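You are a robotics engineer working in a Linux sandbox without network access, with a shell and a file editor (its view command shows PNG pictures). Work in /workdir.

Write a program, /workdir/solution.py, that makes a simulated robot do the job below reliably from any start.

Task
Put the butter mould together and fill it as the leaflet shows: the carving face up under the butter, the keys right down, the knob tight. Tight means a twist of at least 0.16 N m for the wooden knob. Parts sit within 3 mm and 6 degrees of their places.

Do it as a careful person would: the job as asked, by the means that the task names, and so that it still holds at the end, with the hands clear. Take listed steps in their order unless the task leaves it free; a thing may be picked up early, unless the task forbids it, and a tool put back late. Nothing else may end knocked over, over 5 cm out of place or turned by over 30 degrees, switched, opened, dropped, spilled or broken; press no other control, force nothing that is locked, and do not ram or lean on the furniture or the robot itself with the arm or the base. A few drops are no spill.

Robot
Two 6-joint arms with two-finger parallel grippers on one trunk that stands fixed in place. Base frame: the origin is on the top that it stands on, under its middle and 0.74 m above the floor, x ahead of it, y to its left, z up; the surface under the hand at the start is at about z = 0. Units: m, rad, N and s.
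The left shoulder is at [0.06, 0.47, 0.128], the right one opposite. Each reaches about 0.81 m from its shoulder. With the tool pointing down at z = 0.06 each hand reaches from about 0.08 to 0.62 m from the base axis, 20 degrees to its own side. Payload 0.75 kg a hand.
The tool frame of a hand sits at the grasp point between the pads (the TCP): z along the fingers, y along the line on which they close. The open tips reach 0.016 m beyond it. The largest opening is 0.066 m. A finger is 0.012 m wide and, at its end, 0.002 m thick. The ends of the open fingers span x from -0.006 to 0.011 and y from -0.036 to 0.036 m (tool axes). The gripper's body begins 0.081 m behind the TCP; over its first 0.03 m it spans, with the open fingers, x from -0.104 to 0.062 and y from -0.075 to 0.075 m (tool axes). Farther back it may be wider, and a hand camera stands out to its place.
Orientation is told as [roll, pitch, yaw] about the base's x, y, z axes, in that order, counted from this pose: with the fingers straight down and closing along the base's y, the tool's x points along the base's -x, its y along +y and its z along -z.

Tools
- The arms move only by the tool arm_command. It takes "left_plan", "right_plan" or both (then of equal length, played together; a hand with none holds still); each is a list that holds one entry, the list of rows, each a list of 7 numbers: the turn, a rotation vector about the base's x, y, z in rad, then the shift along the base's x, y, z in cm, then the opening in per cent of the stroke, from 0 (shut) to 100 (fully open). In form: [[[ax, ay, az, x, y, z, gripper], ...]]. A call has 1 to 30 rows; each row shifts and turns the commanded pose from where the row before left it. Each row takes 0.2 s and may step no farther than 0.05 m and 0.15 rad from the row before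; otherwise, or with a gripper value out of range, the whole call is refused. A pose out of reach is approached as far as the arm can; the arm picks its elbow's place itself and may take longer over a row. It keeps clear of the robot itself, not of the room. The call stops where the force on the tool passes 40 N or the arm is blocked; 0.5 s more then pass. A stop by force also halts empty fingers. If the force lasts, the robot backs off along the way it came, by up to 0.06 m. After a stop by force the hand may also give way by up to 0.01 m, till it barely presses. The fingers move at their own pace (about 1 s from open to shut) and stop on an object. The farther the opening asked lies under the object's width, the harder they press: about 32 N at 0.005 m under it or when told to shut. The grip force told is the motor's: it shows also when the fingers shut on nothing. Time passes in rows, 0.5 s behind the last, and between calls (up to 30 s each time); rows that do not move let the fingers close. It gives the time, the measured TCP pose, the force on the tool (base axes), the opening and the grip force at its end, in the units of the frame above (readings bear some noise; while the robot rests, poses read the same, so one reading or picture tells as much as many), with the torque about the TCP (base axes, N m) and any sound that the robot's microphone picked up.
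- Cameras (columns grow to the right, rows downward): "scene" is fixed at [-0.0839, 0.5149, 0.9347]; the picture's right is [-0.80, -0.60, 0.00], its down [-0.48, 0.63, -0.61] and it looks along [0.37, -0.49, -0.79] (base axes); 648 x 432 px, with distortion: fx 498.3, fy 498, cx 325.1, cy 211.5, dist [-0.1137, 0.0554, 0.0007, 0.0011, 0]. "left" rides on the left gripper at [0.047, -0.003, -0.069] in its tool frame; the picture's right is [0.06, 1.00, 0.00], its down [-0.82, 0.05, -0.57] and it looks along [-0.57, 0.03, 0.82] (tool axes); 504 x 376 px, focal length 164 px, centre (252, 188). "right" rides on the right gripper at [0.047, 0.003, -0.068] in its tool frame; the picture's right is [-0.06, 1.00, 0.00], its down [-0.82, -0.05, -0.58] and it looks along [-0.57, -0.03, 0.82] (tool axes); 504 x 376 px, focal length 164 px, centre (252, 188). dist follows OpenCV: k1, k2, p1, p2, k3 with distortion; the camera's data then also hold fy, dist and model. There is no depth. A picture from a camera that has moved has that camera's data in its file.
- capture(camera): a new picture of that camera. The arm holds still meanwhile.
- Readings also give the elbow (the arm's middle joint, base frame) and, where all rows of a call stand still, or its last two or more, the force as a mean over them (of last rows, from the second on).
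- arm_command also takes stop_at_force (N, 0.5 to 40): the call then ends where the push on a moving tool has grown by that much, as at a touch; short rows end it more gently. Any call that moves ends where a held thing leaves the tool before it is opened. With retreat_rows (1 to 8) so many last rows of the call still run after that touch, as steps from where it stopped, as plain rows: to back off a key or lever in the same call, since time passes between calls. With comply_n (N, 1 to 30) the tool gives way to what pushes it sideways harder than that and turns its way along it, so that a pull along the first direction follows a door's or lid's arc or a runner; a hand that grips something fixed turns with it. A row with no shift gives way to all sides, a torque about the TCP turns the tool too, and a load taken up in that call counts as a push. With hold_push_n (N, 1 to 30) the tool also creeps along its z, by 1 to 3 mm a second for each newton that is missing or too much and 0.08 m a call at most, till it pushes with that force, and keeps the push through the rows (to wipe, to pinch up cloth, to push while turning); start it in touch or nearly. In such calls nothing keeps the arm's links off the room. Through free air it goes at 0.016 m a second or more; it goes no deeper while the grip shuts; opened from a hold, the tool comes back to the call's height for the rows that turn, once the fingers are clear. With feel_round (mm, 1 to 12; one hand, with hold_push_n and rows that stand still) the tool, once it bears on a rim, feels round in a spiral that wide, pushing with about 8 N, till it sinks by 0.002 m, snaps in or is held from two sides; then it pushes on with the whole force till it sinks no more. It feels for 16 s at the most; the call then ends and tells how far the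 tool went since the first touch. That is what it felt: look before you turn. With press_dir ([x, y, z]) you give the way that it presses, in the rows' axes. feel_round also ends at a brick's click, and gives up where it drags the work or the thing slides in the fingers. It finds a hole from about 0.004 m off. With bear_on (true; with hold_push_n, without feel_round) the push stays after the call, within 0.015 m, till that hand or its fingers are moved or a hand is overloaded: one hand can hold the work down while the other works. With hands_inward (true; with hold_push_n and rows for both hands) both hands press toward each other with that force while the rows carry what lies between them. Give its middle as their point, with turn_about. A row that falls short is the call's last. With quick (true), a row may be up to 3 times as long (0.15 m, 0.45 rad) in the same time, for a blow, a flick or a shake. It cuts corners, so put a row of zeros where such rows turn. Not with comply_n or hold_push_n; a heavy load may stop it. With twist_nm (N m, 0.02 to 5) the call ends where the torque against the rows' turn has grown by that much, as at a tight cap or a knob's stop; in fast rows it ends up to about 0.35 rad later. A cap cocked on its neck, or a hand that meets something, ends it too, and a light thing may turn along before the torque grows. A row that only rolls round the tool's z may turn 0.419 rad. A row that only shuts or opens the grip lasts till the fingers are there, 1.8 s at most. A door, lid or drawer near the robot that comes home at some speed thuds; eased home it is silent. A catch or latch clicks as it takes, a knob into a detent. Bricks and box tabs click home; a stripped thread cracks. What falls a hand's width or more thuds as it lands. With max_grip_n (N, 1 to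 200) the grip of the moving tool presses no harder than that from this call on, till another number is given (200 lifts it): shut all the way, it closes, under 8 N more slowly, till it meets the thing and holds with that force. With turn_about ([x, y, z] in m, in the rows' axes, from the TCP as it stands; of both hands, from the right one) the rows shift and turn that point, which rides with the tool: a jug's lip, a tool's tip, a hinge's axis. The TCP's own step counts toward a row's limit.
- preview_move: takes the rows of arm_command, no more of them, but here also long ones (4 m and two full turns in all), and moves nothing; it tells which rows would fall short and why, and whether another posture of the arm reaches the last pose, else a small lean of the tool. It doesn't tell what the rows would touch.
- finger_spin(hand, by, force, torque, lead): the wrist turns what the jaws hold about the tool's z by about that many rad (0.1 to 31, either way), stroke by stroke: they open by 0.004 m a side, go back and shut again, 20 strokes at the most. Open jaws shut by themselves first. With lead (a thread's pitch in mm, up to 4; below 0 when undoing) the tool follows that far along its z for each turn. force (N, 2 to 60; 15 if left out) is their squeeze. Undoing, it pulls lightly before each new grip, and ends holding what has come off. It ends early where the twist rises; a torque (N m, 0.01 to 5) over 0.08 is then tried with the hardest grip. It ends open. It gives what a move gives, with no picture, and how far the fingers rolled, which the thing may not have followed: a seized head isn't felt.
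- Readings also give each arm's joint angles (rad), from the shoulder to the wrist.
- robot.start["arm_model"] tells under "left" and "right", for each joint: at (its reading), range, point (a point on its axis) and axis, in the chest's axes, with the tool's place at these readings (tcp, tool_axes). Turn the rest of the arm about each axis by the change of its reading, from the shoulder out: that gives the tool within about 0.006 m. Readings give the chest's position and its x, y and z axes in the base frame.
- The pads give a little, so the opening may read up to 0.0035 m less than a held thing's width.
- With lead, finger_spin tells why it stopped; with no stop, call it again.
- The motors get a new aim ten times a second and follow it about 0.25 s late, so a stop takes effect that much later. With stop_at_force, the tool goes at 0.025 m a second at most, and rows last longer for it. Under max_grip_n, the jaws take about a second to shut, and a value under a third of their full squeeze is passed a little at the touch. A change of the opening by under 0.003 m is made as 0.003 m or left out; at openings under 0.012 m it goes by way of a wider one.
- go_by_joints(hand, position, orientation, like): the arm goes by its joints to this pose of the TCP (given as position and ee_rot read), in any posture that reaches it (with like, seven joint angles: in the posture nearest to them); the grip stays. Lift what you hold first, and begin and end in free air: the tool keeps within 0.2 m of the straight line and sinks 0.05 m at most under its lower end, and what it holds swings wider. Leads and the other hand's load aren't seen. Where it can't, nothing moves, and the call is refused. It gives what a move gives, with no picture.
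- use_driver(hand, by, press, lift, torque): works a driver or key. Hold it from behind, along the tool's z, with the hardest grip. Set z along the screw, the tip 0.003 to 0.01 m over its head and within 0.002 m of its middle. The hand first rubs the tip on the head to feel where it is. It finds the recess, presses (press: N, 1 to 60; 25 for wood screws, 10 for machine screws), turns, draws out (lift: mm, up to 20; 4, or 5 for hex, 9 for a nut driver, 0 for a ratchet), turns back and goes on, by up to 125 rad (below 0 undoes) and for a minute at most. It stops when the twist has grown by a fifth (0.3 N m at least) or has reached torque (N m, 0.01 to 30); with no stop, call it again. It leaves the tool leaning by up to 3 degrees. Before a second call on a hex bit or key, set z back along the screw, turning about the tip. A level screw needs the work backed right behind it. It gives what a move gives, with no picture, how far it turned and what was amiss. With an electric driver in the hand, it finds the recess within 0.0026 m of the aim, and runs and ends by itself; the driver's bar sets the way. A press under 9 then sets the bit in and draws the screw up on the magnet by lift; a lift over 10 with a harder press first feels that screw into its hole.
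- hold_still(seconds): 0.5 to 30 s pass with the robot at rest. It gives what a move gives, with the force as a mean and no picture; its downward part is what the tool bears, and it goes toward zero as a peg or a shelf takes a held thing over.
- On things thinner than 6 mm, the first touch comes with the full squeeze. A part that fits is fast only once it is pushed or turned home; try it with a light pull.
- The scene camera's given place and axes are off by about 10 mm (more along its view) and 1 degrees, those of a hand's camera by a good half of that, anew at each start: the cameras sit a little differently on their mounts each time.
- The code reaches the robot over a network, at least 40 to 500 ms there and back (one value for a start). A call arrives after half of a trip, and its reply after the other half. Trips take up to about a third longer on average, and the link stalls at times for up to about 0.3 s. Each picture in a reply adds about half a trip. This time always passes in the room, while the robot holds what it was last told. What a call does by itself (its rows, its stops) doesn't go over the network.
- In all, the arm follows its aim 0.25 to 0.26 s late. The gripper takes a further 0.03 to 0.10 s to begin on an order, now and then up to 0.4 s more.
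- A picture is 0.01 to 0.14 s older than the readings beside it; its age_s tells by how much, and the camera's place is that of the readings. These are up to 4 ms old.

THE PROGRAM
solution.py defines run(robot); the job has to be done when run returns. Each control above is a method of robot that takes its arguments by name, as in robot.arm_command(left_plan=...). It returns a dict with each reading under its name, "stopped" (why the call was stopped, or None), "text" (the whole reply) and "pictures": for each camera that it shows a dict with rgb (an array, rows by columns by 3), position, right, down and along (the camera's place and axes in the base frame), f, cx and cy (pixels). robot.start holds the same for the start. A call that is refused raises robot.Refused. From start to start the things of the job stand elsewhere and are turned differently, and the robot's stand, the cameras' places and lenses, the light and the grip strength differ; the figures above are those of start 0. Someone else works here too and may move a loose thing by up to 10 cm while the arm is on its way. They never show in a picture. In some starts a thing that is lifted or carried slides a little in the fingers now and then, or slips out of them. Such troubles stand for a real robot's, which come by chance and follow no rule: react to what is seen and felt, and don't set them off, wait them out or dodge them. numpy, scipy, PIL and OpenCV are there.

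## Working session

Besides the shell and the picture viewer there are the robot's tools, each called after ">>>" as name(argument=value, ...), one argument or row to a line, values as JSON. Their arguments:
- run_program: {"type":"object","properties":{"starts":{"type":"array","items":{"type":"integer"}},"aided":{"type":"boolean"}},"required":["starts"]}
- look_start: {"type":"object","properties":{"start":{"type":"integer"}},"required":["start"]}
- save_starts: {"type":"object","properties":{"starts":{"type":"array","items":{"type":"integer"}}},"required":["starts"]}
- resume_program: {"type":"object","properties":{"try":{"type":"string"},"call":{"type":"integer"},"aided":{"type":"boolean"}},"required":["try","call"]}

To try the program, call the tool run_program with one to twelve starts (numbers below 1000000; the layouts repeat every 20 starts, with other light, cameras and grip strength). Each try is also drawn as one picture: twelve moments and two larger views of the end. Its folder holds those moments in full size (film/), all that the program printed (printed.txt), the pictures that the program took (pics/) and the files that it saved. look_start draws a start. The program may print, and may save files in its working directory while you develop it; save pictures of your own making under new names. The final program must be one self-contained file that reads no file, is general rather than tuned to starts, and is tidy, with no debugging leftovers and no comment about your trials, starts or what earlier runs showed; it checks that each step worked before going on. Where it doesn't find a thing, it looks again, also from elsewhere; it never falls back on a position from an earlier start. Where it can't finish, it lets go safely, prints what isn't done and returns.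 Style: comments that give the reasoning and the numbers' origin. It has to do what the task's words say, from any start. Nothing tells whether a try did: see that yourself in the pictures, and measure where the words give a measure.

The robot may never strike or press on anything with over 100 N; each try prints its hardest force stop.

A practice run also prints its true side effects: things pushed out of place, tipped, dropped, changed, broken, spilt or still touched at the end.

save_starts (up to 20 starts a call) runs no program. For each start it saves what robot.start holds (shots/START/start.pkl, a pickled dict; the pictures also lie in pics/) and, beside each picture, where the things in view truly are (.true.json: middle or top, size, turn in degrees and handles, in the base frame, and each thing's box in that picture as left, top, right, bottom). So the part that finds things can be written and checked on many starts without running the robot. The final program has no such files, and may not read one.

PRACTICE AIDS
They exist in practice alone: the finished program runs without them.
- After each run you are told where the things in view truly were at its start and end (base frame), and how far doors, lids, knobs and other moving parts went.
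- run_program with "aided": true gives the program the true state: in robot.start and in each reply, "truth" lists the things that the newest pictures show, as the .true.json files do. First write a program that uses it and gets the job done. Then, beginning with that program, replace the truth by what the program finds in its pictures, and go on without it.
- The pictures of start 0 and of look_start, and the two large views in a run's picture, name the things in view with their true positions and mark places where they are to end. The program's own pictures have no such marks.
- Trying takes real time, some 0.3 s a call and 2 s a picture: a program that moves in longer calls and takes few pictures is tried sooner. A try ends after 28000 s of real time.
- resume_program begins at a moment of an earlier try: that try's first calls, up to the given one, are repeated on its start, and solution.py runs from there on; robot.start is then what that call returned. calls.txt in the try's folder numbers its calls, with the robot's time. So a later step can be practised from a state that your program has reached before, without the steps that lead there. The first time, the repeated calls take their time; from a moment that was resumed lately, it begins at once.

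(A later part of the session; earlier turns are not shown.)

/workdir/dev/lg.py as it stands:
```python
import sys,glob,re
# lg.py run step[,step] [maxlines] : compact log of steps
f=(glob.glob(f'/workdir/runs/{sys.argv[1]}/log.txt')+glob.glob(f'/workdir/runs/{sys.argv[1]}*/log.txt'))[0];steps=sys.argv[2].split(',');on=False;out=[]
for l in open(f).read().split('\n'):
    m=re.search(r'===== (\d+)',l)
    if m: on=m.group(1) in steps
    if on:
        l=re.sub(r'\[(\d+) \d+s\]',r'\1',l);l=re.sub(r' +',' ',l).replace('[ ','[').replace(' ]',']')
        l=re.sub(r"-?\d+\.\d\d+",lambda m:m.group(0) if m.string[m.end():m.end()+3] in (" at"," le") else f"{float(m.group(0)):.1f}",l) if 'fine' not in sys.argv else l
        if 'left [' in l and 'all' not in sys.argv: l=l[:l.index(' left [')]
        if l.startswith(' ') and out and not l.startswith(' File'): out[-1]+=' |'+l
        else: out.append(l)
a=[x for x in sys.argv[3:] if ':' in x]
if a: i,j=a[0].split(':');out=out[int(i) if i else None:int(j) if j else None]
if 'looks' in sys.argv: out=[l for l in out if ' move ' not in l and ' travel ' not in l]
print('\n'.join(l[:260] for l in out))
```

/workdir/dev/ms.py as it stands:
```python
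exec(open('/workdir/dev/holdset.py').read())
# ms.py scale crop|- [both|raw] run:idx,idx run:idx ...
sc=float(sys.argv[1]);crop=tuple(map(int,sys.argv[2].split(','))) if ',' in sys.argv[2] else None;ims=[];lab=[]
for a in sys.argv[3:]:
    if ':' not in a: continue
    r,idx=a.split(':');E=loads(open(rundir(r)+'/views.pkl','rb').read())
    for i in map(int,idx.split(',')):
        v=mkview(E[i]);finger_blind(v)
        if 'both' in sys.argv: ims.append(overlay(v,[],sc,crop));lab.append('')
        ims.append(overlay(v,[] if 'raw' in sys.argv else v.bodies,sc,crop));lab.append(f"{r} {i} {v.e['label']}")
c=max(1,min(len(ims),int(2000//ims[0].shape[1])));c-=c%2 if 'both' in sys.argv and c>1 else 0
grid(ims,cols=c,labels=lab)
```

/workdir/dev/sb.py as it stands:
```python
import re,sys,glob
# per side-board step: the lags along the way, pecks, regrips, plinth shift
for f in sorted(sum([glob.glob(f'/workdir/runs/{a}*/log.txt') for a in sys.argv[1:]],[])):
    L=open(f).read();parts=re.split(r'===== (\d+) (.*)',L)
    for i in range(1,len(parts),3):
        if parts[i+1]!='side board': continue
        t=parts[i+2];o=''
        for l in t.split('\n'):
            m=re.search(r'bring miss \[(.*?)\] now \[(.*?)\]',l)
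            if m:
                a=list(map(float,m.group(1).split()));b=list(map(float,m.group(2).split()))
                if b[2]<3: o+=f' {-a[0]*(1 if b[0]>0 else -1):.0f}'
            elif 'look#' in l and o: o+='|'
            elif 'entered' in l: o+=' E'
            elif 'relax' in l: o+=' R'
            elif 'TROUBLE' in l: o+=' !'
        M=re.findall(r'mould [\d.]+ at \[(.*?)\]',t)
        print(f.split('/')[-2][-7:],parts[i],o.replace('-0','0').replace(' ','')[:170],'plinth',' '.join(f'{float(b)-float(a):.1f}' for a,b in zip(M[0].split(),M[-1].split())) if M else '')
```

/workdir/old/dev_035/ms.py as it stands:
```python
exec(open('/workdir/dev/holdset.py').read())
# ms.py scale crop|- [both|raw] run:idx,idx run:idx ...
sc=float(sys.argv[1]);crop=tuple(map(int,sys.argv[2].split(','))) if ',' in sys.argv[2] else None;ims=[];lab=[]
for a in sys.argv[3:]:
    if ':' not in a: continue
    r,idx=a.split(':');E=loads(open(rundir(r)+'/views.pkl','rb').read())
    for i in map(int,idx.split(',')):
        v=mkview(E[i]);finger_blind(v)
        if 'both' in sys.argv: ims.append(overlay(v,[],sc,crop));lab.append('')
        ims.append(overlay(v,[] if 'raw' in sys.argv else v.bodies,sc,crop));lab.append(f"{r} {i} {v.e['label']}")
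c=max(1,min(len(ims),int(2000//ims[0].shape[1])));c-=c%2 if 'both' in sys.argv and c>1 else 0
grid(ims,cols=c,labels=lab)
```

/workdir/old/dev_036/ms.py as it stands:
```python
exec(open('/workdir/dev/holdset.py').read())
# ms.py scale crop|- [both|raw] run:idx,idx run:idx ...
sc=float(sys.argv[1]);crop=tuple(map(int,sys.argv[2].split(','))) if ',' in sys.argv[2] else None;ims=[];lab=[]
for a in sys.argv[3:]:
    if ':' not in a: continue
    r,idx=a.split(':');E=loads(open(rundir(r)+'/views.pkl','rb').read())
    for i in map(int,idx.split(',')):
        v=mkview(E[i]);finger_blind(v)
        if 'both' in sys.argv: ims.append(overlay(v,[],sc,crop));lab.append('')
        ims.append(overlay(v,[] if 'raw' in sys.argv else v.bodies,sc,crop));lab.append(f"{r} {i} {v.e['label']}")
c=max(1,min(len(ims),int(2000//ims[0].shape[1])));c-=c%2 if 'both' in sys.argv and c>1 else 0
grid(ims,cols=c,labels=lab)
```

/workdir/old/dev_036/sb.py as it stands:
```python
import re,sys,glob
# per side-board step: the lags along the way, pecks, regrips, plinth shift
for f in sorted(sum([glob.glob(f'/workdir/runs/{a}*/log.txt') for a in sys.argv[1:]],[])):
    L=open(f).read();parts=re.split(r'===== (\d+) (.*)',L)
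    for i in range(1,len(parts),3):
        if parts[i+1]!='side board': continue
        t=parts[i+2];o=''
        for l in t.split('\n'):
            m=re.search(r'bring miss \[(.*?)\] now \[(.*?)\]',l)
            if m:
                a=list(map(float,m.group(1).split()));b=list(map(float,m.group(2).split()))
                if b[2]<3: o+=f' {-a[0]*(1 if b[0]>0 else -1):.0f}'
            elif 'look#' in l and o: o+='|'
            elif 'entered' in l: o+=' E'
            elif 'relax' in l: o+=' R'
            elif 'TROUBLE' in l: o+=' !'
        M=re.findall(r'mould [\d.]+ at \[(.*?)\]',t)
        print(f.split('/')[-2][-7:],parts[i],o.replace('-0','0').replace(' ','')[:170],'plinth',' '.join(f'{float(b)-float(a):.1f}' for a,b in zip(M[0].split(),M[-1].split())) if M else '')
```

>>> run_program(
  starts=[24,31,35,30,28,27,34,23,25,32,33,37],
  aided=true,
)

```text
start 24: the program ran to its end; ended at 1241 s after 638 calls; force stops 0; side effects: none; picture: runs/037_start24/film.png
truly, at the start (base frame, m): mould plinth middle [0.335, 0.015, 0.011], turned -90.0 degrees; end board middle [0.302, 0.25, 0.045], turned -90.0 degrees; side board middle [0.262, 0.38, 0.041], turned -90.0 degrees; end board middle [0.302, 0.345, 0.045], turned -3.0 degrees; side board middle [0.347, 0.38, 0.041], turned -90.0 degrees; walnut key middle [0.251, -0.155, 0.046], turned -90.0 degrees; walnut key middle [0.25, -0.215, 0.046], turned -90.0 degrees; walnut key middle [0.25, -0.275, 0.046], turned -90.0 degrees; walnut key middle [0.25, -0.335, 0.046], turned -90.0 degrees; carved block middle [0.479, 0.311, 0.016], turned -25.0 degrees; butter block middle [0.422, -0.161, 0.029], turned 15.0 degrees; presser plate middle [0.502, -0.324, 0.032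], turned -180.0 degrees; wooden knob middle [0.472, -0.26, 0.027], turned -90.0 degrees; mould board middle [0.362, 0.31, 0.011], turned -90.0 degrees; butter board middle [0.362, -0.28, 0.016], turned -90.0 degrees; butter mould leaflet middle [0.635, 0.015, 0.133], turned -90.0 degrees
truly, at the end (base frame, m): mould plinth middle [0.335, 0.016, 0.011], turned -90.0 degrees; end board middle [0.334, -0.042, 0.049], turned -90.0 degrees; side board middle [0.369, 0.016, 0.053], turned -91.0 degrees; end board middle [0.335, 0.076, 0.049], turned 89.0 degrees; side board middle [0.3, 0.017, 0.053], turned -91.0 degrees; walnut key middle [0.386, 0.075, 0.066], turned -91.0 degrees; walnut key middle [0.285, 0.076, 0.066], turned 89.0 degrees; walnut key middle [0.384, -0.043, 0.066], turned -91.0 degrees; walnut key middle [0.284, -0.042, 0.066], turned 89.0 degrees; presser plate middle [0.335, 0.017, 0.094], turned -92.0 degrees; wooden knob middle [0.335, 0.017, 0.121], turned 97.0 degrees; mould board middle [0.362, 0.31, 0.011], turned -90.0 degrees; butter board middle [0.362, -0.28, 0.016], turned -90.0 degrees
The mould is together and filled, and the knob is tight.
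0:survey@0 1:end@43 2:end@76 3:carved@109 4:side@138 5:side@196 6:key@254 7:key@296 8:key@346 9:key@387 10:butter@429 11:presser@462 12:knob@494 13:end@637 t 1241 cpu 113

start 31: the program ran to its end; ended at 1198 s after 652 calls; force stops 0; side effects: none; picture: runs/037_start31/film.png
truly, at the start (base frame, m): mould plinth middle [0.335, 0.065, 0.011], turned -90.0 degrees; end board middle [0.302, 0.3, 0.045], turned -90.0 degrees; side board middle [0.262, 0.43, 0.041], turned -90.0 degrees; end board middle [0.283, 0.239, 0.045], turned -95.0 degrees; side board middle [0.347, 0.43, 0.041], turned -90.0 degrees; walnut key middle [0.251, -0.105, 0.046], turned -90.0 degrees; walnut key middle [0.25, -0.165, 0.046], turned -90.0 degrees; walnut key middle [0.25, -0.225, 0.046], turned -90.0 degrees; walnut key middle [0.25, -0.285, 0.046], turned -90.0 degrees; carved block middle [0.468, 0.296, 0.016], turned 112.0 degrees; butter block middle [0.466, -0.123, 0.029], turned 59.0 degrees; presser plate middle [0.453, -0.348, 0.032], turned 13.0 degrees; wooden knob middle [0.472, -0.21, 0.027], turned -90.0 degrees; butter board middle [0.362, -0.23, 0.016], turned -90.0 degrees; mould board middle [0.362, 0.36, 0.011], turned -90.0 degrees; butter mould leaflet middle [0.635, 0.065, 0.133], turned -90.0 degrees
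truly, at the end (base frame, m): mould plinth middle [0.334, 0.065, 0.011], turned -90.0 degrees; end board middle [0.334, 0.006, 0.049], turned -91.0 degrees; side board middle [0.368, 0.064, 0.053], turned -90.0 degrees; end board middle [0.334, 0.124, 0.049], turned -90.0 degrees; side board middle [0.299, 0.065, 0.053], turned -90.0 degrees; walnut key middle [0.384, 0.005, 0.066], turned -90.0 degrees; walnut key middle [0.283, 0.006, 0.066], turned 90.0 degrees; walnut key middle [0.384, 0.123, 0.066], turned -90.0 degrees; walnut key middle [0.283, 0.124, 0.066], turned 90.0 degrees; presser plate middle [0.334, 0.065, 0.094], turned 88.0 degrees; wooden knob middle [0.334, 0.065, 0.121], turned 98.0 degrees; mould board middle [0.362, 0.36, 0.011], turned -90.0 degrees; butter board middle [0.362, -0.23, 0.016], turned -90.0 degrees
The mould is together and filled, and the knob is tight.
0:survey@0 1:end@43 2:end@76 3:carved@108 4:side@137 5:side@213 6:key@268 7:key@310 8:key@358 9:key@399 10:butter@441 11:presser@474 12:knob@508 13:end@651 t 1198 cpu 116

start 35: the program ran to its end; ended at 1224 s after 629 calls; force stops 0; side effects: none; picture: runs/037_start35/film.png
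truly, at the start (base frame, m): mould plinth middle [0.335, 0.065, 0.011], turned -90.0 degrees; end board middle [0.302, 0.3, 0.045], turned -90.0 degrees; side board middle [0.262, 0.43, 0.041], turned -90.0 degrees; end board middle [0.302, 0.23, 0.045], turned -90.0 degrees; side board middle [0.347, 0.43, 0.041], turned -90.0 degrees; walnut key middle [0.251, -0.105, 0.046], turned -90.0 degrees; walnut key middle [0.25, -0.165, 0.046], turned -90.0 degrees; walnut key middle [0.25, -0.225, 0.046], turned -90.0 degrees; walnut key middle [0.25, -0.285, 0.046], turned -90.0 degrees; carved block middle [0.499, 0.428, 0.016], turned -57.0 degrees; butter block middle [0.393, -0.087, 0.029], turned 180.0 degrees; presser plate middle [0.328, -0.394, 0.032], turned -164.0 degrees; wooden knob middle [0.442, -0.22, 0.027], turned -108.0 degrees; mould board middle [0.362, 0.36, 0.011], turned -90.0 degrees; butter board middle [0.362, -0.23, 0.016], turned -90.0 degrees; butter mould leaflet middle [0.638, 0.076, 0.133], turned -90.0 degrees
truly, at the end (base frame, m): mould plinth middle [0.336, 0.064, 0.011], turned -90.0 degrees; end board middle [0.335, 0.005, 0.049], turned -91.0 degrees; side board middle [0.37, 0.064, 0.053], turned -90.0 degrees; end board middle [0.336, 0.123, 0.049], turned -90.0 degrees; side board middle [0.301, 0.064, 0.053], turned -90.0 degrees; walnut key middle [0.285, 0.123, 0.066], turned 89.0 degrees; walnut key middle [0.385, 0.004, 0.066], turned -90.0 degrees; walnut key middle [0.386, 0.123, 0.066], turned -90.0 degrees; walnut key middle [0.285, 0.004, 0.066], turned 90.0 degrees; presser plate middle [0.335, 0.063, 0.094], turned -91.0 degrees; wooden knob middle [0.335, 0.063, 0.121], turned 37.0 degrees; mould board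 middle [0.362, 0.36, 0.011], turned -90.0 degrees; butter board middle [0.362, -0.23, 0.016], turned -90.0 degrees
The mould is together and filled, and the knob is tight.
0:survey@0 1:end@43 2:end@76 3:carved@108 4:side@137 5:side@212 6:key@270 7:key@311 8:key@353 9:key@393 10:butter@435 11:presser@469 12:knob@503 13:end@628 t 1224 cpu 116

start 30: the program ran to its end; ended at 1589 s after 755 calls; force stops 0; side effects: none; picture: runs/037_start30/film.png
truly, at the start (base frame, m): mould plinth middle [0.335, 0.015, 0.011], turned -90.0 degrees; end board middle [0.302, 0.25, 0.045], turned -90.0 degrees; side board middle [0.262, 0.38, 0.041], turned -90.0 degrees; end board middle [0.158, 0.163, 0.035], turned -95.0 degrees; side board middle [0.347, 0.38, 0.041], turned -90.0 degrees; walnut key middle [0.251, -0.155, 0.046], turned -90.0 degrees; walnut key middle [0.25, -0.215, 0.046], turned -90.0 degrees; walnut key middle [0.25, -0.275, 0.046], turned -90.0 degrees; walnut key middle [0.25, -0.335, 0.046], turned -90.0 degrees; carved block middle [0.464, 0.271, 0.016], turned 88.0 degrees; butter block middle [0.383, -0.176, 0.029], turned -4.0 degrees; presser plate middle [0.386, -0.377, 0.032], turned 14.0 degrees; wooden knob middle [0.472, -0.26, 0.027], turned -90.0 degrees; mould board middle [0.362, 0.31, 0.011], turned -90.0 degrees; butter board middle [0.362, -0.28, 0.016], turned -90.0 degrees; butter mould leaflet middle [0.635, 0.015, 0.133], turned -90.0 degrees
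truly, at the end (base frame, m): mould plinth middle [0.333, 0.007, 0.011], turned -91.0 degrees; end board middle [0.333, -0.051, 0.049], turned -91.0 degrees; side board middle [0.368, 0.007, 0.053], turned -91.0 degrees; end board middle [0.334, 0.067, 0.049], turned -91.0 degrees; side board middle [0.299, 0.009, 0.053], turned -91.0 degrees; walnut key middle [0.385, 0.066, 0.066], turned -91.0 degrees; walnut key middle [0.284, 0.068, 0.066], turned 89.0 degrees; walnut key middle [0.383, -0.052, 0.066], turned -91.0 degrees; walnut key middle [0.282, -0.05, 0.066], turned 89.0 degrees; carved block middle [0.333, 0.008, 0.028], turned 89.0 degrees; butter block middle [0.335, 0.009, 0.053], turned -92.0 degrees; presser plate middle [0.333, 0.008, 0.094], turned 88.0 degrees; wooden knob middle [0.333, 0.008, 0.121], turned -148.0 degrees; mould board middle [0.361, 0.31, 0.011], turned -90.0 degrees; butter board middle [0.362, -0.28, 0.016], turned -90.0 degrees
Trouble: the end board is not in its seat.
Trouble: the left arm was stopped in row 6 (left hand): the arm was blocked; the commanded pose is now the measured one.
Trouble: the right arm cannot reach [ 0.35 -0.01  0.18].
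The mould is together and filled, and the knob is tight.
0:survey@0 1:end@43 2:end@76 3:carved@108 ! 4:review@143 5:end@145 ! 6:review@158 7:end@161 8:side@185 9:side@249 10:key@321 11:key@363 12:key@405 13:key@446 14:butter@488 15:presser@522 16:knob@556 ! 17:review@752 18:end@754 t 1588 cpu 128

start 28: the program ran to its end; ended at 1345 s after 690 calls; force stops 0; side effects: none; picture: runs/037_start28/film.png
truly, at the start (base frame, m): mould plinth middle [0.335, 0.015, 0.011], turned -90.0 degrees; end board middle [0.302, 0.25, 0.045], turned -90.0 degrees; side board middle [0.262, 0.38, 0.041], turned -90.0 degrees; end board middle [0.293, 0.161, 0.045], turned -104.0 degrees; side board middle [0.347, 0.38, 0.041], turned -90.0 degrees; walnut key middle [0.251, -0.155, 0.046], turned -90.0 degrees; walnut key middle [0.25, -0.215, 0.046], turned -90.0 degrees; walnut key middle [0.25, -0.275, 0.046], turned -90.0 degrees; walnut key middle [0.25, -0.335, 0.046], turned -90.0 degrees; carved block middle [0.449, 0.244, 0.016], turned -61.0 degrees; butter block middle [0.371, -0.163, 0.029], turned 2.0 degrees; presser plate middle [0.361, -0.32, 0.032], turned 26.0 degrees; wooden knob middle [0.455, -0.267, 0.027], turned -52.0 degrees; butter board middle [0.362, -0.28, 0.016], turned -90.0 degrees; mould board middle [0.362, 0.31, 0.011], turned -90.0 degrees; butter mould leaflet middle [0.635, 0.015, 0.133], turned -90.0 degrees
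truly, at the end (base frame, m): mould plinth middle [0.341, 0.007, 0.011], turned -89.0 degrees; end board middle [0.342, -0.053, 0.049], turned -89.0 degrees; side board middle [0.376, 0.007, 0.053], turned -89.0 degrees; end board middle [0.34, 0.065, 0.049], turned -89.0 degrees; side board middle [0.306, 0.005, 0.053], turned -89.0 degrees; walnut key middle [0.39, 0.067, 0.066], turned -89.0 degrees; walnut key middle [0.289, 0.065, 0.066], turned 91.0 degrees; walnut key middle [0.393, -0.051, 0.066], turned -89.0 degrees; walnut key middle [0.292, -0.054, 0.066], turned 91.0 degrees; presser plate middle [0.341, 0.005, 0.094], turned 91.0 degrees; wooden knob middle [0.341, 0.005, 0.121], turned 137.0 degrees; mould board middle [0.362, 0.31, 0.011], turned -90.0 degrees; butter board middle [0.362, -0.28, 0.016], turned -90.0 degrees
The mould is together and filled, and the knob is tight.
0:survey@0 1:end@43 2:end@76 3:carved@108 4:side@136 5:side@221 6:key@337 7:key@379 8:key@420 9:key@461 10:butter@503 11:presser@536 12:knob@569 13:end@689 t 1345 cpu 123

start 27: the program ran to its end; ended at 1338 s after 625 calls; force stops 0; side effects: none; picture: runs/037_start27/film.png
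truly, at the start (base frame, m): mould plinth middle [0.335, -0.085, 0.011], turned -90.0 degrees; end board middle [0.302, 0.15, 0.045], turned -90.0 degrees; side board middle [0.262, 0.28, 0.041], turned -90.0 degrees; end board middle [0.302, 0.08, 0.045], turned -90.0 degrees; side board middle [0.347, 0.28, 0.041], turned -90.0 degrees; walnut key middle [0.251, -0.255, 0.046], turned -90.0 degrees; walnut key middle [0.25, -0.315, 0.046], turned -90.0 degrees; walnut key middle [0.25, -0.375, 0.046], turned -90.0 degrees; walnut key middle [0.25, -0.435, 0.046], turned -90.0 degrees; carved block middle [0.45, 0.304, 0.016], turned 81.0 degrees; butter block middle [0.344, -0.247, 0.029], turned -18.0 degrees; presser plate middle [0.374, -0.519, 0.032], turned -103.0 degrees; wooden knob middle [0.396, -0.359, 0.027], turned 143.0 degrees; mould board middle [0.362, 0.21, 0.011], turned -90.0 degrees; butter board middle [0.362, -0.38, 0.016], turned -90.0 degrees; butter mould leaflet middle [0.635, -0.085, 0.133], turned -90.0 degrees
truly, at the end (base frame, m): mould plinth middle [0.335, -0.084, 0.011], turned -90.0 degrees; end board middle [0.335, -0.024, 0.049], turned -91.0 degrees; side board middle [0.37, -0.083, 0.053], turned 90.0 degrees; end board middle [0.334, -0.142, 0.049], turned -91.0 degrees; side board middle [0.3, -0.082, 0.053], turned -90.0 degrees; walnut key middle [0.386, -0.024, 0.066], turned -91.0 degrees; walnut key middle [0.285, -0.023, 0.066], turned 89.0 degrees; walnut key middle [0.385, -0.142, 0.066], turned -91.0 degrees; walnut key middle [0.284, -0.141, 0.066], turned 90.0 degrees; carved block middle [0.335, -0.083, 0.028], turned 89.0 degrees; butter block middle [0.333, -0.083, 0.053], turned -91.0 degrees;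 presser plate middle [0.334, -0.082, 0.094], turned -91.0 degrees; wooden knob middle [0.334, -0.082, 0.121], turned 18.0 degrees; butter board middle [0.362, -0.38, 0.016], turned -90.0 degrees; mould board middle [0.362, 0.21, 0.011], turned -90.0 degrees
The mould is together and filled, and the knob is tight.
0:survey@0 1:end@43 2:end@76 3:carved@108 4:side@136 5:side@192 6:key@247 7:key@289 8:key@331 9:key@372 10:butter@430 11:presser@464 12:knob@497 13:end@624 t 1338 cpu 111

start 34: the program ran to its end; ended at 1490 s after 734 calls; force stops 0; side effects: none; picture: runs/037_start34/film.png
truly, at the start (base frame, m): mould plinth middle [0.335, -0.085, 0.011], turned -90.0 degrees; end board middle [0.302, 0.15, 0.045], turned -90.0 degrees; side board middle [0.262, 0.28, 0.041], turned -90.0 degrees; end board middle [0.213, 0.063, 0.045], turned -86.0 degrees; side board middle [0.347, 0.28, 0.041], turned -90.0 degrees; walnut key middle [0.251, -0.255, 0.046], turned -90.0 degrees; walnut key middle [0.25, -0.315, 0.046], turned -90.0 degrees; walnut key middle [0.25, -0.375, 0.046], turned -90.0 degrees; walnut key middle [0.25, -0.435, 0.046], turned -90.0 degrees; carved block middle [0.452, 0.179, 0.016], turned -149.0 degrees; butter block middle [0.386, -0.299, 0.029], turned 28.0 degrees; presser plate middle [0.467, -0.463, 0.032], turned -109.0 degrees; wooden knob middle [0.472, -0.36, 0.027], turned -90.0 degrees; mould board middle [0.362, 0.21, 0.011], turned -90.0 degrees; butter board middle [0.362, -0.38, 0.016], turned -90.0 degrees; butter mould leaflet middle [0.635, -0.085, 0.133], turned -90.0 degrees
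truly, at the end (base frame, m): mould plinth middle [0.337, -0.09, 0.011], turned -89.0 degrees; end board middle [0.336, -0.032, 0.049], turned -89.0 degrees; side board middle [0.371, -0.091, 0.053], turned -89.0 degrees; end board middle [0.338, -0.15, 0.049], turned -89.0 degrees; side board middle [0.302, -0.091, 0.053], turned -89.0 degrees; walnut key middle [0.387, -0.032, 0.066], turned -89.0 degrees; walnut key middle [0.285, -0.033, 0.066], turned 91.0 degrees; walnut key middle [0.388, -0.149, 0.066], turned -89.0 degrees; walnut key middle [0.287, -0.151, 0.066], turned 91.0 degrees; butter block middle [0.337, -0.092, 0.053], turned -89.0 degrees; presser plate middle [0.468, -0.463, 0.032], turned -109.0 degrees; wooden knob middle [0.472, -0.36, 0.027], turned -90.0 degrees; butter board middle [0.362, -0.38, 0.016], turned -90.0 degrees; mould board middle [0.362, 0.21, 0.011], turned -90.0 degrees; butter mould leaflet middle [0.635, -0.085, 0.133], turned -90.0 degrees
Trouble: the left arm was stopped in row 5 (left hand): the held thing left the tool; the commanded pose is now the measured one.
Trouble: an end of the presser has caught on the rim.
Trouble: an end of the presser has caught on the rim.
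Trouble: an end of the presser has caught on the rim.
Trouble: an end of the presser has caught on the rim.
Trouble: an end of the presser has caught on the rim.
Trouble: an end of the presser has caught on the rim.
0:survey@0 1:end@43 2:end@76 3:carved@108 ! 4:search@122 5:review@130 6:carved@132 7:side@163 8:side@228 9:key@331 10:key@380 11:key@422 12:key@463 13:butter@505 14:presser@539 ! 15:review@567 16:presser@570 ! 17:review@602 18:presser@605 ! 19:review@633 20:presser@636 ! 21:review@668 22:presser@671 ! 23:review@699 24:presser@702 ! 25:review@734 t 1490 cpu 131

start 23: the program ran to its end; ended at 1258 s after 628 calls; force stops 0; side effects: none; picture: runs/037_start23/film.png
truly, at the start (base frame, m): mould plinth middle [0.335, 0.015, 0.011], turned -90.0 degrees; end board middle [0.302, 0.25, 0.045], turned -90.0 degrees; side board middle [0.262, 0.38, 0.041], turned -90.0 degrees; end board middle [0.218, 0.166, 0.045], turned -91.0 degrees; side board middle [0.347, 0.38, 0.041], turned -90.0 degrees; walnut key middle [0.251, -0.155, 0.046], turned -90.0 degrees; walnut key middle [0.25, -0.215, 0.046], turned -90.0 degrees; walnut key middle [0.25, -0.275, 0.046], turned -90.0 degrees; walnut key middle [0.25, -0.335, 0.046], turned -90.0 degrees; carved block middle [0.488, 0.328, 0.016], turned 37.0 degrees; butter block middle [0.463, -0.162, 0.029], turned 114.0 degrees; presser plate middle [0.389, -0.431, 0.032], turned -168.0 degrees; wooden knob middle [0.472, -0.26, 0.027], turned -90.0 degrees; butter board middle [0.362, -0.28, 0.016], turned -90.0 degrees; mould board middle [0.362, 0.31, 0.011], turned -90.0 degrees; butter mould leaflet middle [0.635, 0.015, 0.133], turned -90.0 degrees
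truly, at the end (base frame, m): mould plinth middle [0.335, 0.017, 0.011], turned -90.0 degrees; end board middle [0.335, 0.076, 0.049], turned -90.0 degrees; side board middle [0.369, 0.017, 0.053], turned -90.0 degrees; end board middle [0.335, -0.042, 0.049], turned -90.0 degrees; side board middle [0.3, 0.018, 0.053], turned -90.0 degrees; walnut key middle [0.385, 0.076, 0.066], turned -91.0 degrees; walnut key middle [0.285, 0.076, 0.066], turned 90.0 degrees; walnut key middle [0.385, -0.042, 0.066], turned -90.0 degrees; walnut key middle [0.284, -0.042, 0.066], turned 90.0 degrees; presser plate middle [0.335, 0.018, 0.094], turned -91.0 degrees; wooden knob middle [0.335, 0.018, 0.121], turned 99.0 degrees; mould board middle [0.361, 0.31, 0.011], turned -90.0 degrees; butter board middle [0.362, -0.28, 0.016], turned -90.0 degrees
The mould is together and filled, and the knob is tight.
0:survey@0 1:end@43 2:end@76 3:carved@108 4:side@138 5:side@211 6:key@266 7:key@318 8:key@360 9:key@401 10:butter@443 11:presser@476 12:knob@510 13:end@627 t 1258 cpu 116

start 25: the program ran to its end; ended at 1610 s after 772 calls; force stops 0; side effects: none; picture: runs/037_start25/film.png
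truly, at the start (base frame, m): mould plinth middle [0.335, 0.015, 0.011], turned -90.0 degrees; end board middle [0.301, 0.412, 0.045], turned 2.0 degrees; side board middle [0.262, 0.38, 0.041], turned -90.0 degrees; end board middle [0.302, 0.18, 0.045], turned -90.0 degrees; side board middle [0.347, 0.38, 0.041], turned -90.0 degrees; walnut key middle [0.251, -0.155, 0.046], turned -90.0 degrees; walnut key middle [0.25, -0.215, 0.046], turned -90.0 degrees; walnut key middle [0.25, -0.275, 0.046], turned -90.0 degrees; walnut key middle [0.25, -0.335, 0.046], turned -90.0 degrees; carved block middle [0.482, 0.341, 0.016], turned 61.0 degrees; butter block middle [0.472, -0.088, 0.027], turned 88.0 degrees; presser plate middle [0.385, -0.388, 0.032], turned -15.0 degrees; wooden knob middle [0.472, -0.26, 0.027], turned -90.0 degrees; butter board middle [0.362, -0.28, 0.016], turned -90.0 degrees; mould board middle [0.362, 0.31, 0.011], turned -90.0 degrees; butter mould leaflet middle [0.635, 0.015, 0.133], turned -90.0 degrees
truly, at the end (base frame, m): mould plinth middle [0.335, 0.014, 0.011], turned -90.0 degrees; end board middle [0.335, 0.073, 0.049], turned -90.0 degrees; side board middle [0.37, 0.014, 0.053], turned -90.0 degrees; end board middle [0.335, -0.045, 0.049], turned -90.0 degrees; side board middle [0.301, 0.015, 0.053], turned -90.0 degrees; walnut key middle [0.386, 0.073, 0.066], turned -91.0 degrees; walnut key middle [0.285, 0.073, 0.066], turned 90.0 degrees; walnut key middle [0.385, -0.045, 0.066], turned -91.0 degrees; walnut key middle [0.284, -0.045, 0.066], turned 90.0 degrees; presser plate middle [0.336, 0.014, 0.094], turned -91.0 degrees; wooden knob middle [0.336, 0.014, 0.121], turned -40.0 degrees; mould board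 middle [0.362, 0.31, 0.011], turned -90.0 degrees; butter board middle [0.362, -0.28, 0.016], turned -90.0 degrees
Trouble: the knob is not on the stud.
Trouble: the left arm was stopped in row 5 (left hand): the held thing left the tool; the commanded pose is now the measured one.
The mould is together and filled, and the knob is tight.
0:survey@0 1:end@43 2:end@75 3:carved@107 4:side@141 5:side@200 6:key@258 7:key@300 8:key@341 9:key@382 10:butter@424 11:presser@457 12:knob@492 ! 13:search@561 14:review@612 15:knob@614 ! 16:search@629 17:review@639 18:knob@641 19:end@771 t 1610 cpu 165

start 32: the program ran to its end; ended at 1352 s after 721 calls; force stops 0; side effects: none; picture: runs/037_start32/film.png
truly, at the start (base frame, m): mould plinth middle [0.335, 0.015, 0.011], turned -90.0 degrees; end board middle [0.302, 0.25, 0.045], turned -90.0 degrees; side board middle [0.262, 0.38, 0.041], turned -90.0 degrees; end board middle [0.302, 0.18, 0.045], turned -90.0 degrees; side board middle [0.347, 0.38, 0.041], turned -90.0 degrees; walnut key middle [0.251, -0.155, 0.046], turned -90.0 degrees; walnut key middle [0.25, -0.215, 0.046], turned -90.0 degrees; walnut key middle [0.25, -0.275, 0.046], turned -90.0 degrees; walnut key middle [0.25, -0.335, 0.046], turned -90.0 degrees; carved block middle [0.468, 0.261, 0.016], turned 127.0 degrees; butter block middle [0.404, -0.15, 0.029], turned 176.0 degrees; presser plate middle [0.346, -0.379, 0.032], turned -77.0 degrees; wooden knob middle [0.438, -0.272, 0.027], turned -167.0 degrees; butter board middle [0.362, -0.28, 0.016], turned -90.0 degrees; mould board middle [0.362, 0.31, 0.011], turned -90.0 degrees; butter mould leaflet middle [0.635, 0.015, 0.133], turned -90.0 degrees
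truly, at the end (base frame, m): mould plinth middle [0.335, 0.021, 0.011], turned -89.0 degrees; end board middle [0.335, -0.037, 0.049], turned -90.0 degrees; side board middle [0.37, 0.022, 0.053], turned -90.0 degrees; end board middle [0.335, 0.081, 0.049], turned -90.0 degrees; side board middle [0.3, 0.022, 0.053], turned -90.0 degrees; walnut key middle [0.385, 0.081, 0.066], turned -90.0 degrees; walnut key middle [0.284, 0.081, 0.066], turned 90.0 degrees; walnut key middle [0.386, -0.037, 0.066], turned -90.0 degrees; walnut key middle [0.285, -0.037, 0.066], turned 90.0 degrees; presser plate middle [0.336, 0.022, 0.094], turned -91.0 degrees; wooden knob middle [0.336, 0.022, 0.121], turned -93.0 degrees; butter board middle [0.361, -0.28, 0.016], turned -90.0 degrees; mould board middle [0.362, 0.31, 0.011], turned -90.0 degrees
Trouble: the right arm cannot reach [ 0.36 -0.    0.17].
Trouble: the right arm cannot reach [ 0.36 -0.    0.17].
Trouble: the right arm cannot reach [ 0.36 -0.    0.17].
Trouble: the right arm cannot reach [0.36 0.   0.17].
Trouble: the left arm was stopped in row 10 (left hand): the held thing left the tool; the commanded pose is now the measured one.
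The mould is together and filled, and the knob is tight.
0:survey@0 1:end@43 2:end@76 3:carved@108 4:side@137 5:side@213 6:key@268 7:key@310 8:key@352 9:key@393 10:butter@435 11:presser@469 12:knob@504 ! 13:review@506 14:knob@508 ! 15:review@510 16:knob@512 ! 17:review@514 18:knob@516 ! 19:review@518 20:knob@520 ! 21:search@601 22:review@616 23:knob@618 24:end@720 t 1352 cpu 125

start 33: the program ran to its end; ended at 1232 s after 624 calls; force stops 0; side effects: none; picture: runs/037_start33/film.png
truly, at the start (base frame, m): mould plinth middle [0.335, 0.015, 0.011], turned -90.0 degrees; end board middle [0.302, 0.25, 0.045], turned -90.0 degrees; side board middle [0.262, 0.38, 0.041], turned -90.0 degrees; end board middle [0.162, 0.149, 0.035], turned -73.0 degrees; side board middle [0.347, 0.38, 0.041], turned -90.0 degrees; walnut key middle [0.251, -0.155, 0.046], turned -90.0 degrees; walnut key middle [0.25, -0.215, 0.046], turned -90.0 degrees; walnut key middle [0.25, -0.275, 0.046], turned -90.0 degrees; walnut key middle [0.25, -0.335, 0.046], turned -90.0 degrees; carved block middle [0.481, 0.289, 0.016], turned 110.0 degrees; butter block middle [0.343, -0.184, 0.029], turned 176.0 degrees; presser plate middle [0.37, -0.377, 0.032], turned 83.0 degrees; wooden knob middle [0.472, -0.26, 0.027], turned -90.0 degrees; mould board middle [0.362, 0.31, 0.011], turned -90.0 degrees; butter board middle [0.362, -0.28, 0.016], turned -90.0 degrees; butter mould leaflet middle [0.637, 0.004, 0.133], turned -90.0 degrees
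truly, at the end (base frame, m): mould plinth middle [0.334, 0.016, 0.011], turned -90.0 degrees; end board middle [0.334, -0.043, 0.049], turned -90.0 degrees; side board middle [0.368, 0.016, 0.053], turned -90.0 degrees; end board middle [0.334, 0.075, 0.049], turned -90.0 degrees; side board middle [0.299, 0.017, 0.053], turned -90.0 degrees; walnut key middle [0.384, 0.075, 0.066], turned -90.0 degrees; walnut key middle [0.283, 0.075, 0.066], turned 90.0 degrees; walnut key middle [0.384, -0.043, 0.066], turned -90.0 degrees; walnut key middle [0.283, -0.043, 0.066], turned 90.0 degrees; presser plate middle [0.334, 0.016, 0.094], turned 88.0 degrees; wooden knob middle [0.334, 0.016, 0.121], turned 96.0 degrees; mould board middle [0.361, 0.31, 0.011], turned -90.0 degrees; butter board middle [0.362, -0.28, 0.016], turned -90.0 degrees
The mould is together and filled, and the knob is tight.
0:survey@0 1:end@43 2:end@75 3:carved@107 4:side@136 5:side@194 6:key@252 7:key@294 8:key@336 9:key@377 10:butter@428 11:presser@462 12:knob@494 13:end@623 t 1232 cpu 115

start 37: the program ran to its end; ended at 1288 s after 642 calls; force stops 0; side effects: none; picture: runs/037_start37/film.png
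truly, at the start (base frame, m): mould plinth middle [0.335, 0.015, 0.011], turned -90.0 degrees; end board middle [0.305, 0.304, 0.045], turned -3.0 degrees; side board middle [0.262, 0.38, 0.041], turned -90.0 degrees; end board middle [0.178, 0.141, 0.035], turned 161.0 degrees; side board middle [0.347, 0.38, 0.041], turned -90.0 degrees; walnut key middle [0.251, -0.155, 0.046], turned -90.0 degrees; walnut key middle [0.25, -0.215, 0.046], turned -90.0 degrees; walnut key middle [0.25, -0.275, 0.046], turned -90.0 degrees; walnut key middle [0.25, -0.335, 0.046], turned -90.0 degrees; carved block middle [0.419, 0.388, 0.016], turned -10.0 degrees; butter block middle [0.411, -0.189, 0.029], turned 180.0 degrees; presser plate middle [0.358, -0.409, 0.032], turned -10.0 degrees; wooden knob middle [0.472, -0.26, 0.027], turned -90.0 degrees; mould board middle [0.362, 0.31, 0.011], turned -90.0 degrees; butter board middle [0.362, -0.28, 0.016], turned -90.0 degrees; butter mould leaflet middle [0.635, 0.015, 0.133], turned -90.0 degrees
truly, at the end (base frame, m): mould plinth middle [0.335, 0.014, 0.011], turned -90.0 degrees; end board middle [0.335, -0.046, 0.049], turned 89.0 degrees; side board middle [0.37, 0.012, 0.053], turned -90.0 degrees; end board middle [0.336, 0.072, 0.049], turned 89.0 degrees; side board middle [0.3, 0.013, 0.053], turned -90.0 degrees; walnut key middle [0.386, 0.071, 0.066], turned -90.0 degrees; walnut key middle [0.285, 0.072, 0.066], turned 89.0 degrees; walnut key middle [0.386, -0.047, 0.066], turned -90.0 degrees; walnut key middle [0.284, -0.046, 0.066], turned 90.0 degrees; presser plate middle [0.335, 0.012, 0.094], turned 88.0 degrees; wooden knob middle [0.335, 0.012, 0.121], turned 99.0 degrees; mould board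 middle [0.362, 0.31, 0.011], turned -90.0 degrees; butter board middle [0.362, -0.28, 0.016], turned -90.0 degrees
The mould is together and filled, and the knob is tight.
0:survey@0 1:end@43 2:end@77 3:carved@109 4:side@137 5:side@195 6:key@250 7:key@292 8:key@333 9:key@381 10:butter@423 11:presser@456 12:knob@488 13:end@641 t 1288 cpu 115
```

```bash
cd /workdir; export OMP_NUM_THREADS=1 OPENBLAS_NUM_THREADS=1; python3 dev/lk.py 037_start34 14 now | cut -c1-230; python3 dev/sb.py 037
```

```text
539 ===== 14 presser
539 plan right presser 0.2 0 z [0 -0.3 -1] x [0 1 -0.3]
541 travel r off [0.5 -0.5 -1] [0.1 -0.2 0.1] q2 1.6 tw 0 w 39.8
542 look#147 0.71 | presser 0.80 at [124.2 -372.6 -10.5] [-0.1 -0.4 -20.1]
543 move r off [0.8 1.1 0.1] [0.1 -0.3 0.1] q2 1.7 tw 0 w 39.8
544 look#148 0.75 | presser 0.78 at [124.7 -375 -11.2] [0 -0.3 -19.5]
545 move r off [0.9 0.8 0.5] [0.2 -0.1 0.2] q2 1.7 tw 0 w 39.8
546 grip 0 -> 20.4 33.2
547 move r off [-0.9 0.3 -1.8] [-0.1 0.2 -0.2] q2 1.7 tw 0 w 20.4
548 true presser [466 -463 65] -109 0;
548 look#149 0.67 | 0.78 tips [-0.1 -0.4 18.3] [-15.4 0 0.2]
549 travel r off [-2.2 0.5 13.8] [1.4 -0.9 0] q2 1.2 tw 0 w 20.4
550 true presser [335 -89 155] -89 9;
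550 look#150 0.67 | 0.66 tips [-0.1 -0.4 18.3] [-15.4 0 0.2] | mould 0.65 at [2.8 -3.5 0.9] | now [-2.4 4.4 112.6] [9.4 -0.6 -0.3]
551 bring miss [-0.4 -2 -1.3] now [0.4 6.5 99.1] [8.4 -0.2 0] trim [0 0 0]
552 true presser [338 -88 142] -89 8;
552 look#151 0.68 | 0.71 tips [-0.1 -0.4 18.3] [-15.4 0 0.2] | mould 0.65 at [2.9 -3.4 0.9] | now [0 5.3 98.9] [8.3 -0.2 0.1]
553 bring miss [0.5 -1.2 -0.4] now [-0.5 5.8 78.3] [8.4 -0.1 0.1] trim [0 0 0]
554 true presser [337 -89 121] -89 8;
554 look#152 0.73 | 0.70 tips [-0.1 -0.4 18.3] [-15.4 0 0.2] | mould 0.72 at [2.8 -3.2 0.9] | now [-0.6 4.9 77.9] [8.2 -0.3 0.2]
555 bring miss [2 -1.5 0.5] now [-2 6.1 75.3] [8.2 0.1 0.1] trim [0 0 0]
556 bring miss [0.2 -2.3 -1.3] now [-0.2 6.8 75] [8.5 -0.2 0] trim [0 0 0]
557 bring miss [-0.5 0.7 2.7] now [0.4 3.8 68.2] [8.1 -0.1 0.1] trim [0.1 -1.4 0]
558 bring miss [-0.3 0.7 0.3] now [0.2 3.8 68.1] [8.1 -0.1 0.1] trim [-0.1 -1 0]
559 bring miss [-0.1 0.1 -0.6] now [0.1 4.4 67.4] [8.3 -0.1 0.1] trim [-0.1 -1 0]
560 bring miss [0.4 0.6 -0.8] now [-0.4 4 65.8] [8.2 0.1 0] trim [-0.1 -1 0]
561 bring miss [0.9 0.9 1.4] now [-0.9 3.6 61.8] [8.2 0 0] trim [-0.1 -1 0]
562 true presser [337 -91 105] -89 8;
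562 wide presser 0.68 to 0.69 at [0 0 -0.1 0.1 0 0]
562 look#153 0.74 | 0.68 tips [-0.1 -0.4 18.3] [-15.4 0 0.2] | mould 0.73 at [2.8 -3 0.9] | now [-0.7 2.6 62] [8.1 0.1 0]
562 entered [-0.1 -1 0]
563 bring miss [1.8 -0.4 0.9] now [-1.8 -2.1 53.1] [0.1 0 0.1] trim [-0.1 -1 0]
564 true walnut [286 -34 66] 91 2; walnut [287 -152 66] 90 2; presser [336 -93 97] -89 1;
564 wide presser 0.62 to 0.71 at [0 -0.6 2.6 -4.4 0.1 -0.1]
564 look#154 0.65 | 0.71 tips [-0.1 -1 15.6] [-11 0 0.3] | mould 0.70 at [3.3 -3.6 0.9] | now [-2.2 -3.7 56] [-4.3 0.1 -0.1]
564 TROUBLE an end of the presser has caught on the rim
565 grip 0 -> 20.4 33
566 move r off [-0.3 1 -1.6] [-0.3 0.3 -0.1] q2 1.1 tw 0 w 20.4
start23 4 1|-120023|-30123|-2100001|E-3-1-10120|E1|00101-2|0|110112|R|| plinth -0.4 1.4 0.2
start23 5 1|2321110|E-2-110010|E-1|110110|-2|111|R|| plinth 0.3 0.2 -0.1
start24 4 1|22200-10|E-2012001|E0|-20-11-1-1|0|110-102|R|| plinth -0.4 -0.4 0.0
start24 5 1110212|E-101000-1|E0|01011-1|0|120111|R|| plinth 0.4 -0.7 -0.2
start25 4 1|2220-100|E-3-101121|E0|00-11-10|0|102-111|R|| plinth -0.3 0.5 -0.4
start25 5 0|13110-1-1|E-2011000|E-1|111010|0|111202|R|| plinth 0.3 -0.1 -0.2
start27 4 -1|0110120|E-3-10-1-111|E-1|0000-10|1|112|R|| plinth -1.6 0.7 0.0
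start27 5 0|0312210|E-3010000|E-2|-1-2000-1|-2|000|R|| plinth 1.7 -0.1 0.2
start28 4 1|-1110021|E-2001120|E0|14|R|13|R0|121113|-1|12134|R0|112|R|| plinth -0.5 -0.3 -0.2
start28 5 0|122113|-20-11134|-211023|-20101-3-1|E-200-10-10|E0|200100|-1|111|0|011|R0|001|R0|001|R0|112|R|| plinth 6.3 -8.0 1.5
start30 8 0|1130101|E-3-201012|E0|100201|1|113023|1|122|R|| plinth -0.4 0.0 -0.0
start30 9 0|123124|00000-10|E-2-200110|E0|021322|-1|220121|-1|011|R|| plinth 0.1 -0.4 0.2
start31 4 1120122|-4-10123|001010-1|E-2002012|E0|021212|0|221312|R|| plinth -1.7 0.2 0.4
start31 5 0|1300011|E-2-10-1-100|E-1|011110|-1|010|R|| plinth -0.0 -0.1 -0.5
start32 4 0|1202232|E-1-102111|E0|122222|0|2223|R1|224|R0|122|R|| plinth -0.3 -0.2 0.1
start32 5 0|0321101|E-2011110|E-1|-2-100-1-1|-1|100|R|| plinth 2.1 -0.8 -0.0
start33 4 1|111012-1|E-2-110000|E1|00-1000|0|001011|R|| plinth -1.7 0.2 0.3
start33 5 0|141-1001|E-2001011|E-1|110011|-1|100011|R|| plinth 1.0 -0.2 -0.1
start34 7 1|1100000|E-1-2-1-1120|E0|122323|0|121212|0|101|R|| plinth 0.1 0.5 0.1
start34 8 1|212234|-111134|-30013|001123|-3-1-1124|0-111111|E-122-1-100|E-1|000210|-1|34|R|012|R|| plinth 2.4 -3.6 0.8
start35 4 -1|01-1133|-21-11123|-3-110101|E-2001002|E0|-111100|0|101010|R|| plinth -2.0 -0.1 -0.2
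start35 5 0|022000-1|E-3-100110|E0|010110|0|220101|R|| plinth 0.4 -0.4 -0.1
start37 4 0|12-112-10|E-1110101|E0|01000-1|-1|013-202|R|| plinth -0.9 0.1 -0.2
start37 5 -1|122-1-110|E-2000-100|E-2|0-1-1-100|-1|102|R|| plinth 1.2 0.2 -0.3
```

```bash
cd /workdir; export OMP_NUM_THREADS=1 OPENBLAS_NUM_THREADS=1; python3 dev/lk.py 037_start34 16,18,20 now | grep -A4 entered | cut -c1-250; python3 dev/ms.py 3 130,90,380,260 both 037_start34:153,154
```

```text
583 entered [0.1 -0.8 0]
584 bring miss [1.3 -1 1.2] now [-1.3 -1.5 52.8] [0.4 -0.1 0.2] trim [0.1 -0.8 0]
585 wide presser 0.55 to 0.69 at [0.1 -1.1 2.2 -5.6 0.1 -0.1]
585 look#159 0.70 | 0.69 tips [-0.1 -0.9 16] [-11.2 0.1 0.3] | mould 0.67 at [2.4 -2.8 0.9] | now [-1.6 -4.3 55.4] [-5.3 -0.1 0.1]
585 TROUBLE an end of the presser has caught on the rim
--
628 entered [0.8 -1.1 0]
629 bring miss [1.4 -0.6 1.2] now [-1.4 -1.9 52.8] [-0.1 0.2 0.1] trim [0.8 -1.1 0]
630 wide presser 0.55 to 0.69 at [0 -0.8 2.5 -4.6 0.1 -0.1]
630 look#173 0.68 | 0.69 tips [-0.2 -0.5 15.1] [-10.8 0 0.2] | mould 0.69 at [2.9 -1.8 1] | now [-1.8 -3.4 55.3] [-4.7 0.2 -0.1]
630 TROUBLE an end of the presser has caught on the rim
--
649 entered [0.3 -0.9 0]
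650 bring miss [1.6 -0.4 0.2] now [-1.6 -2.1 53.8] [0.3 -0.1 0.2] trim [0.3 -0.9 0]
651 wide presser 0.61 to 0.70 at [0.1 -0.9 2.4 -4.8 0.1 0]
651 look#178 0.71 | 0.70 tips [-0.2 -0.2 15.2] [-11.2 0.1 0.2] | mould 0.71 at [2.6 -3.3 0.8] | now [-1.9 -3.5 56.2] [-4.5 0 0.1]
651 TROUBLE an end of the presser has caught on the rim
```

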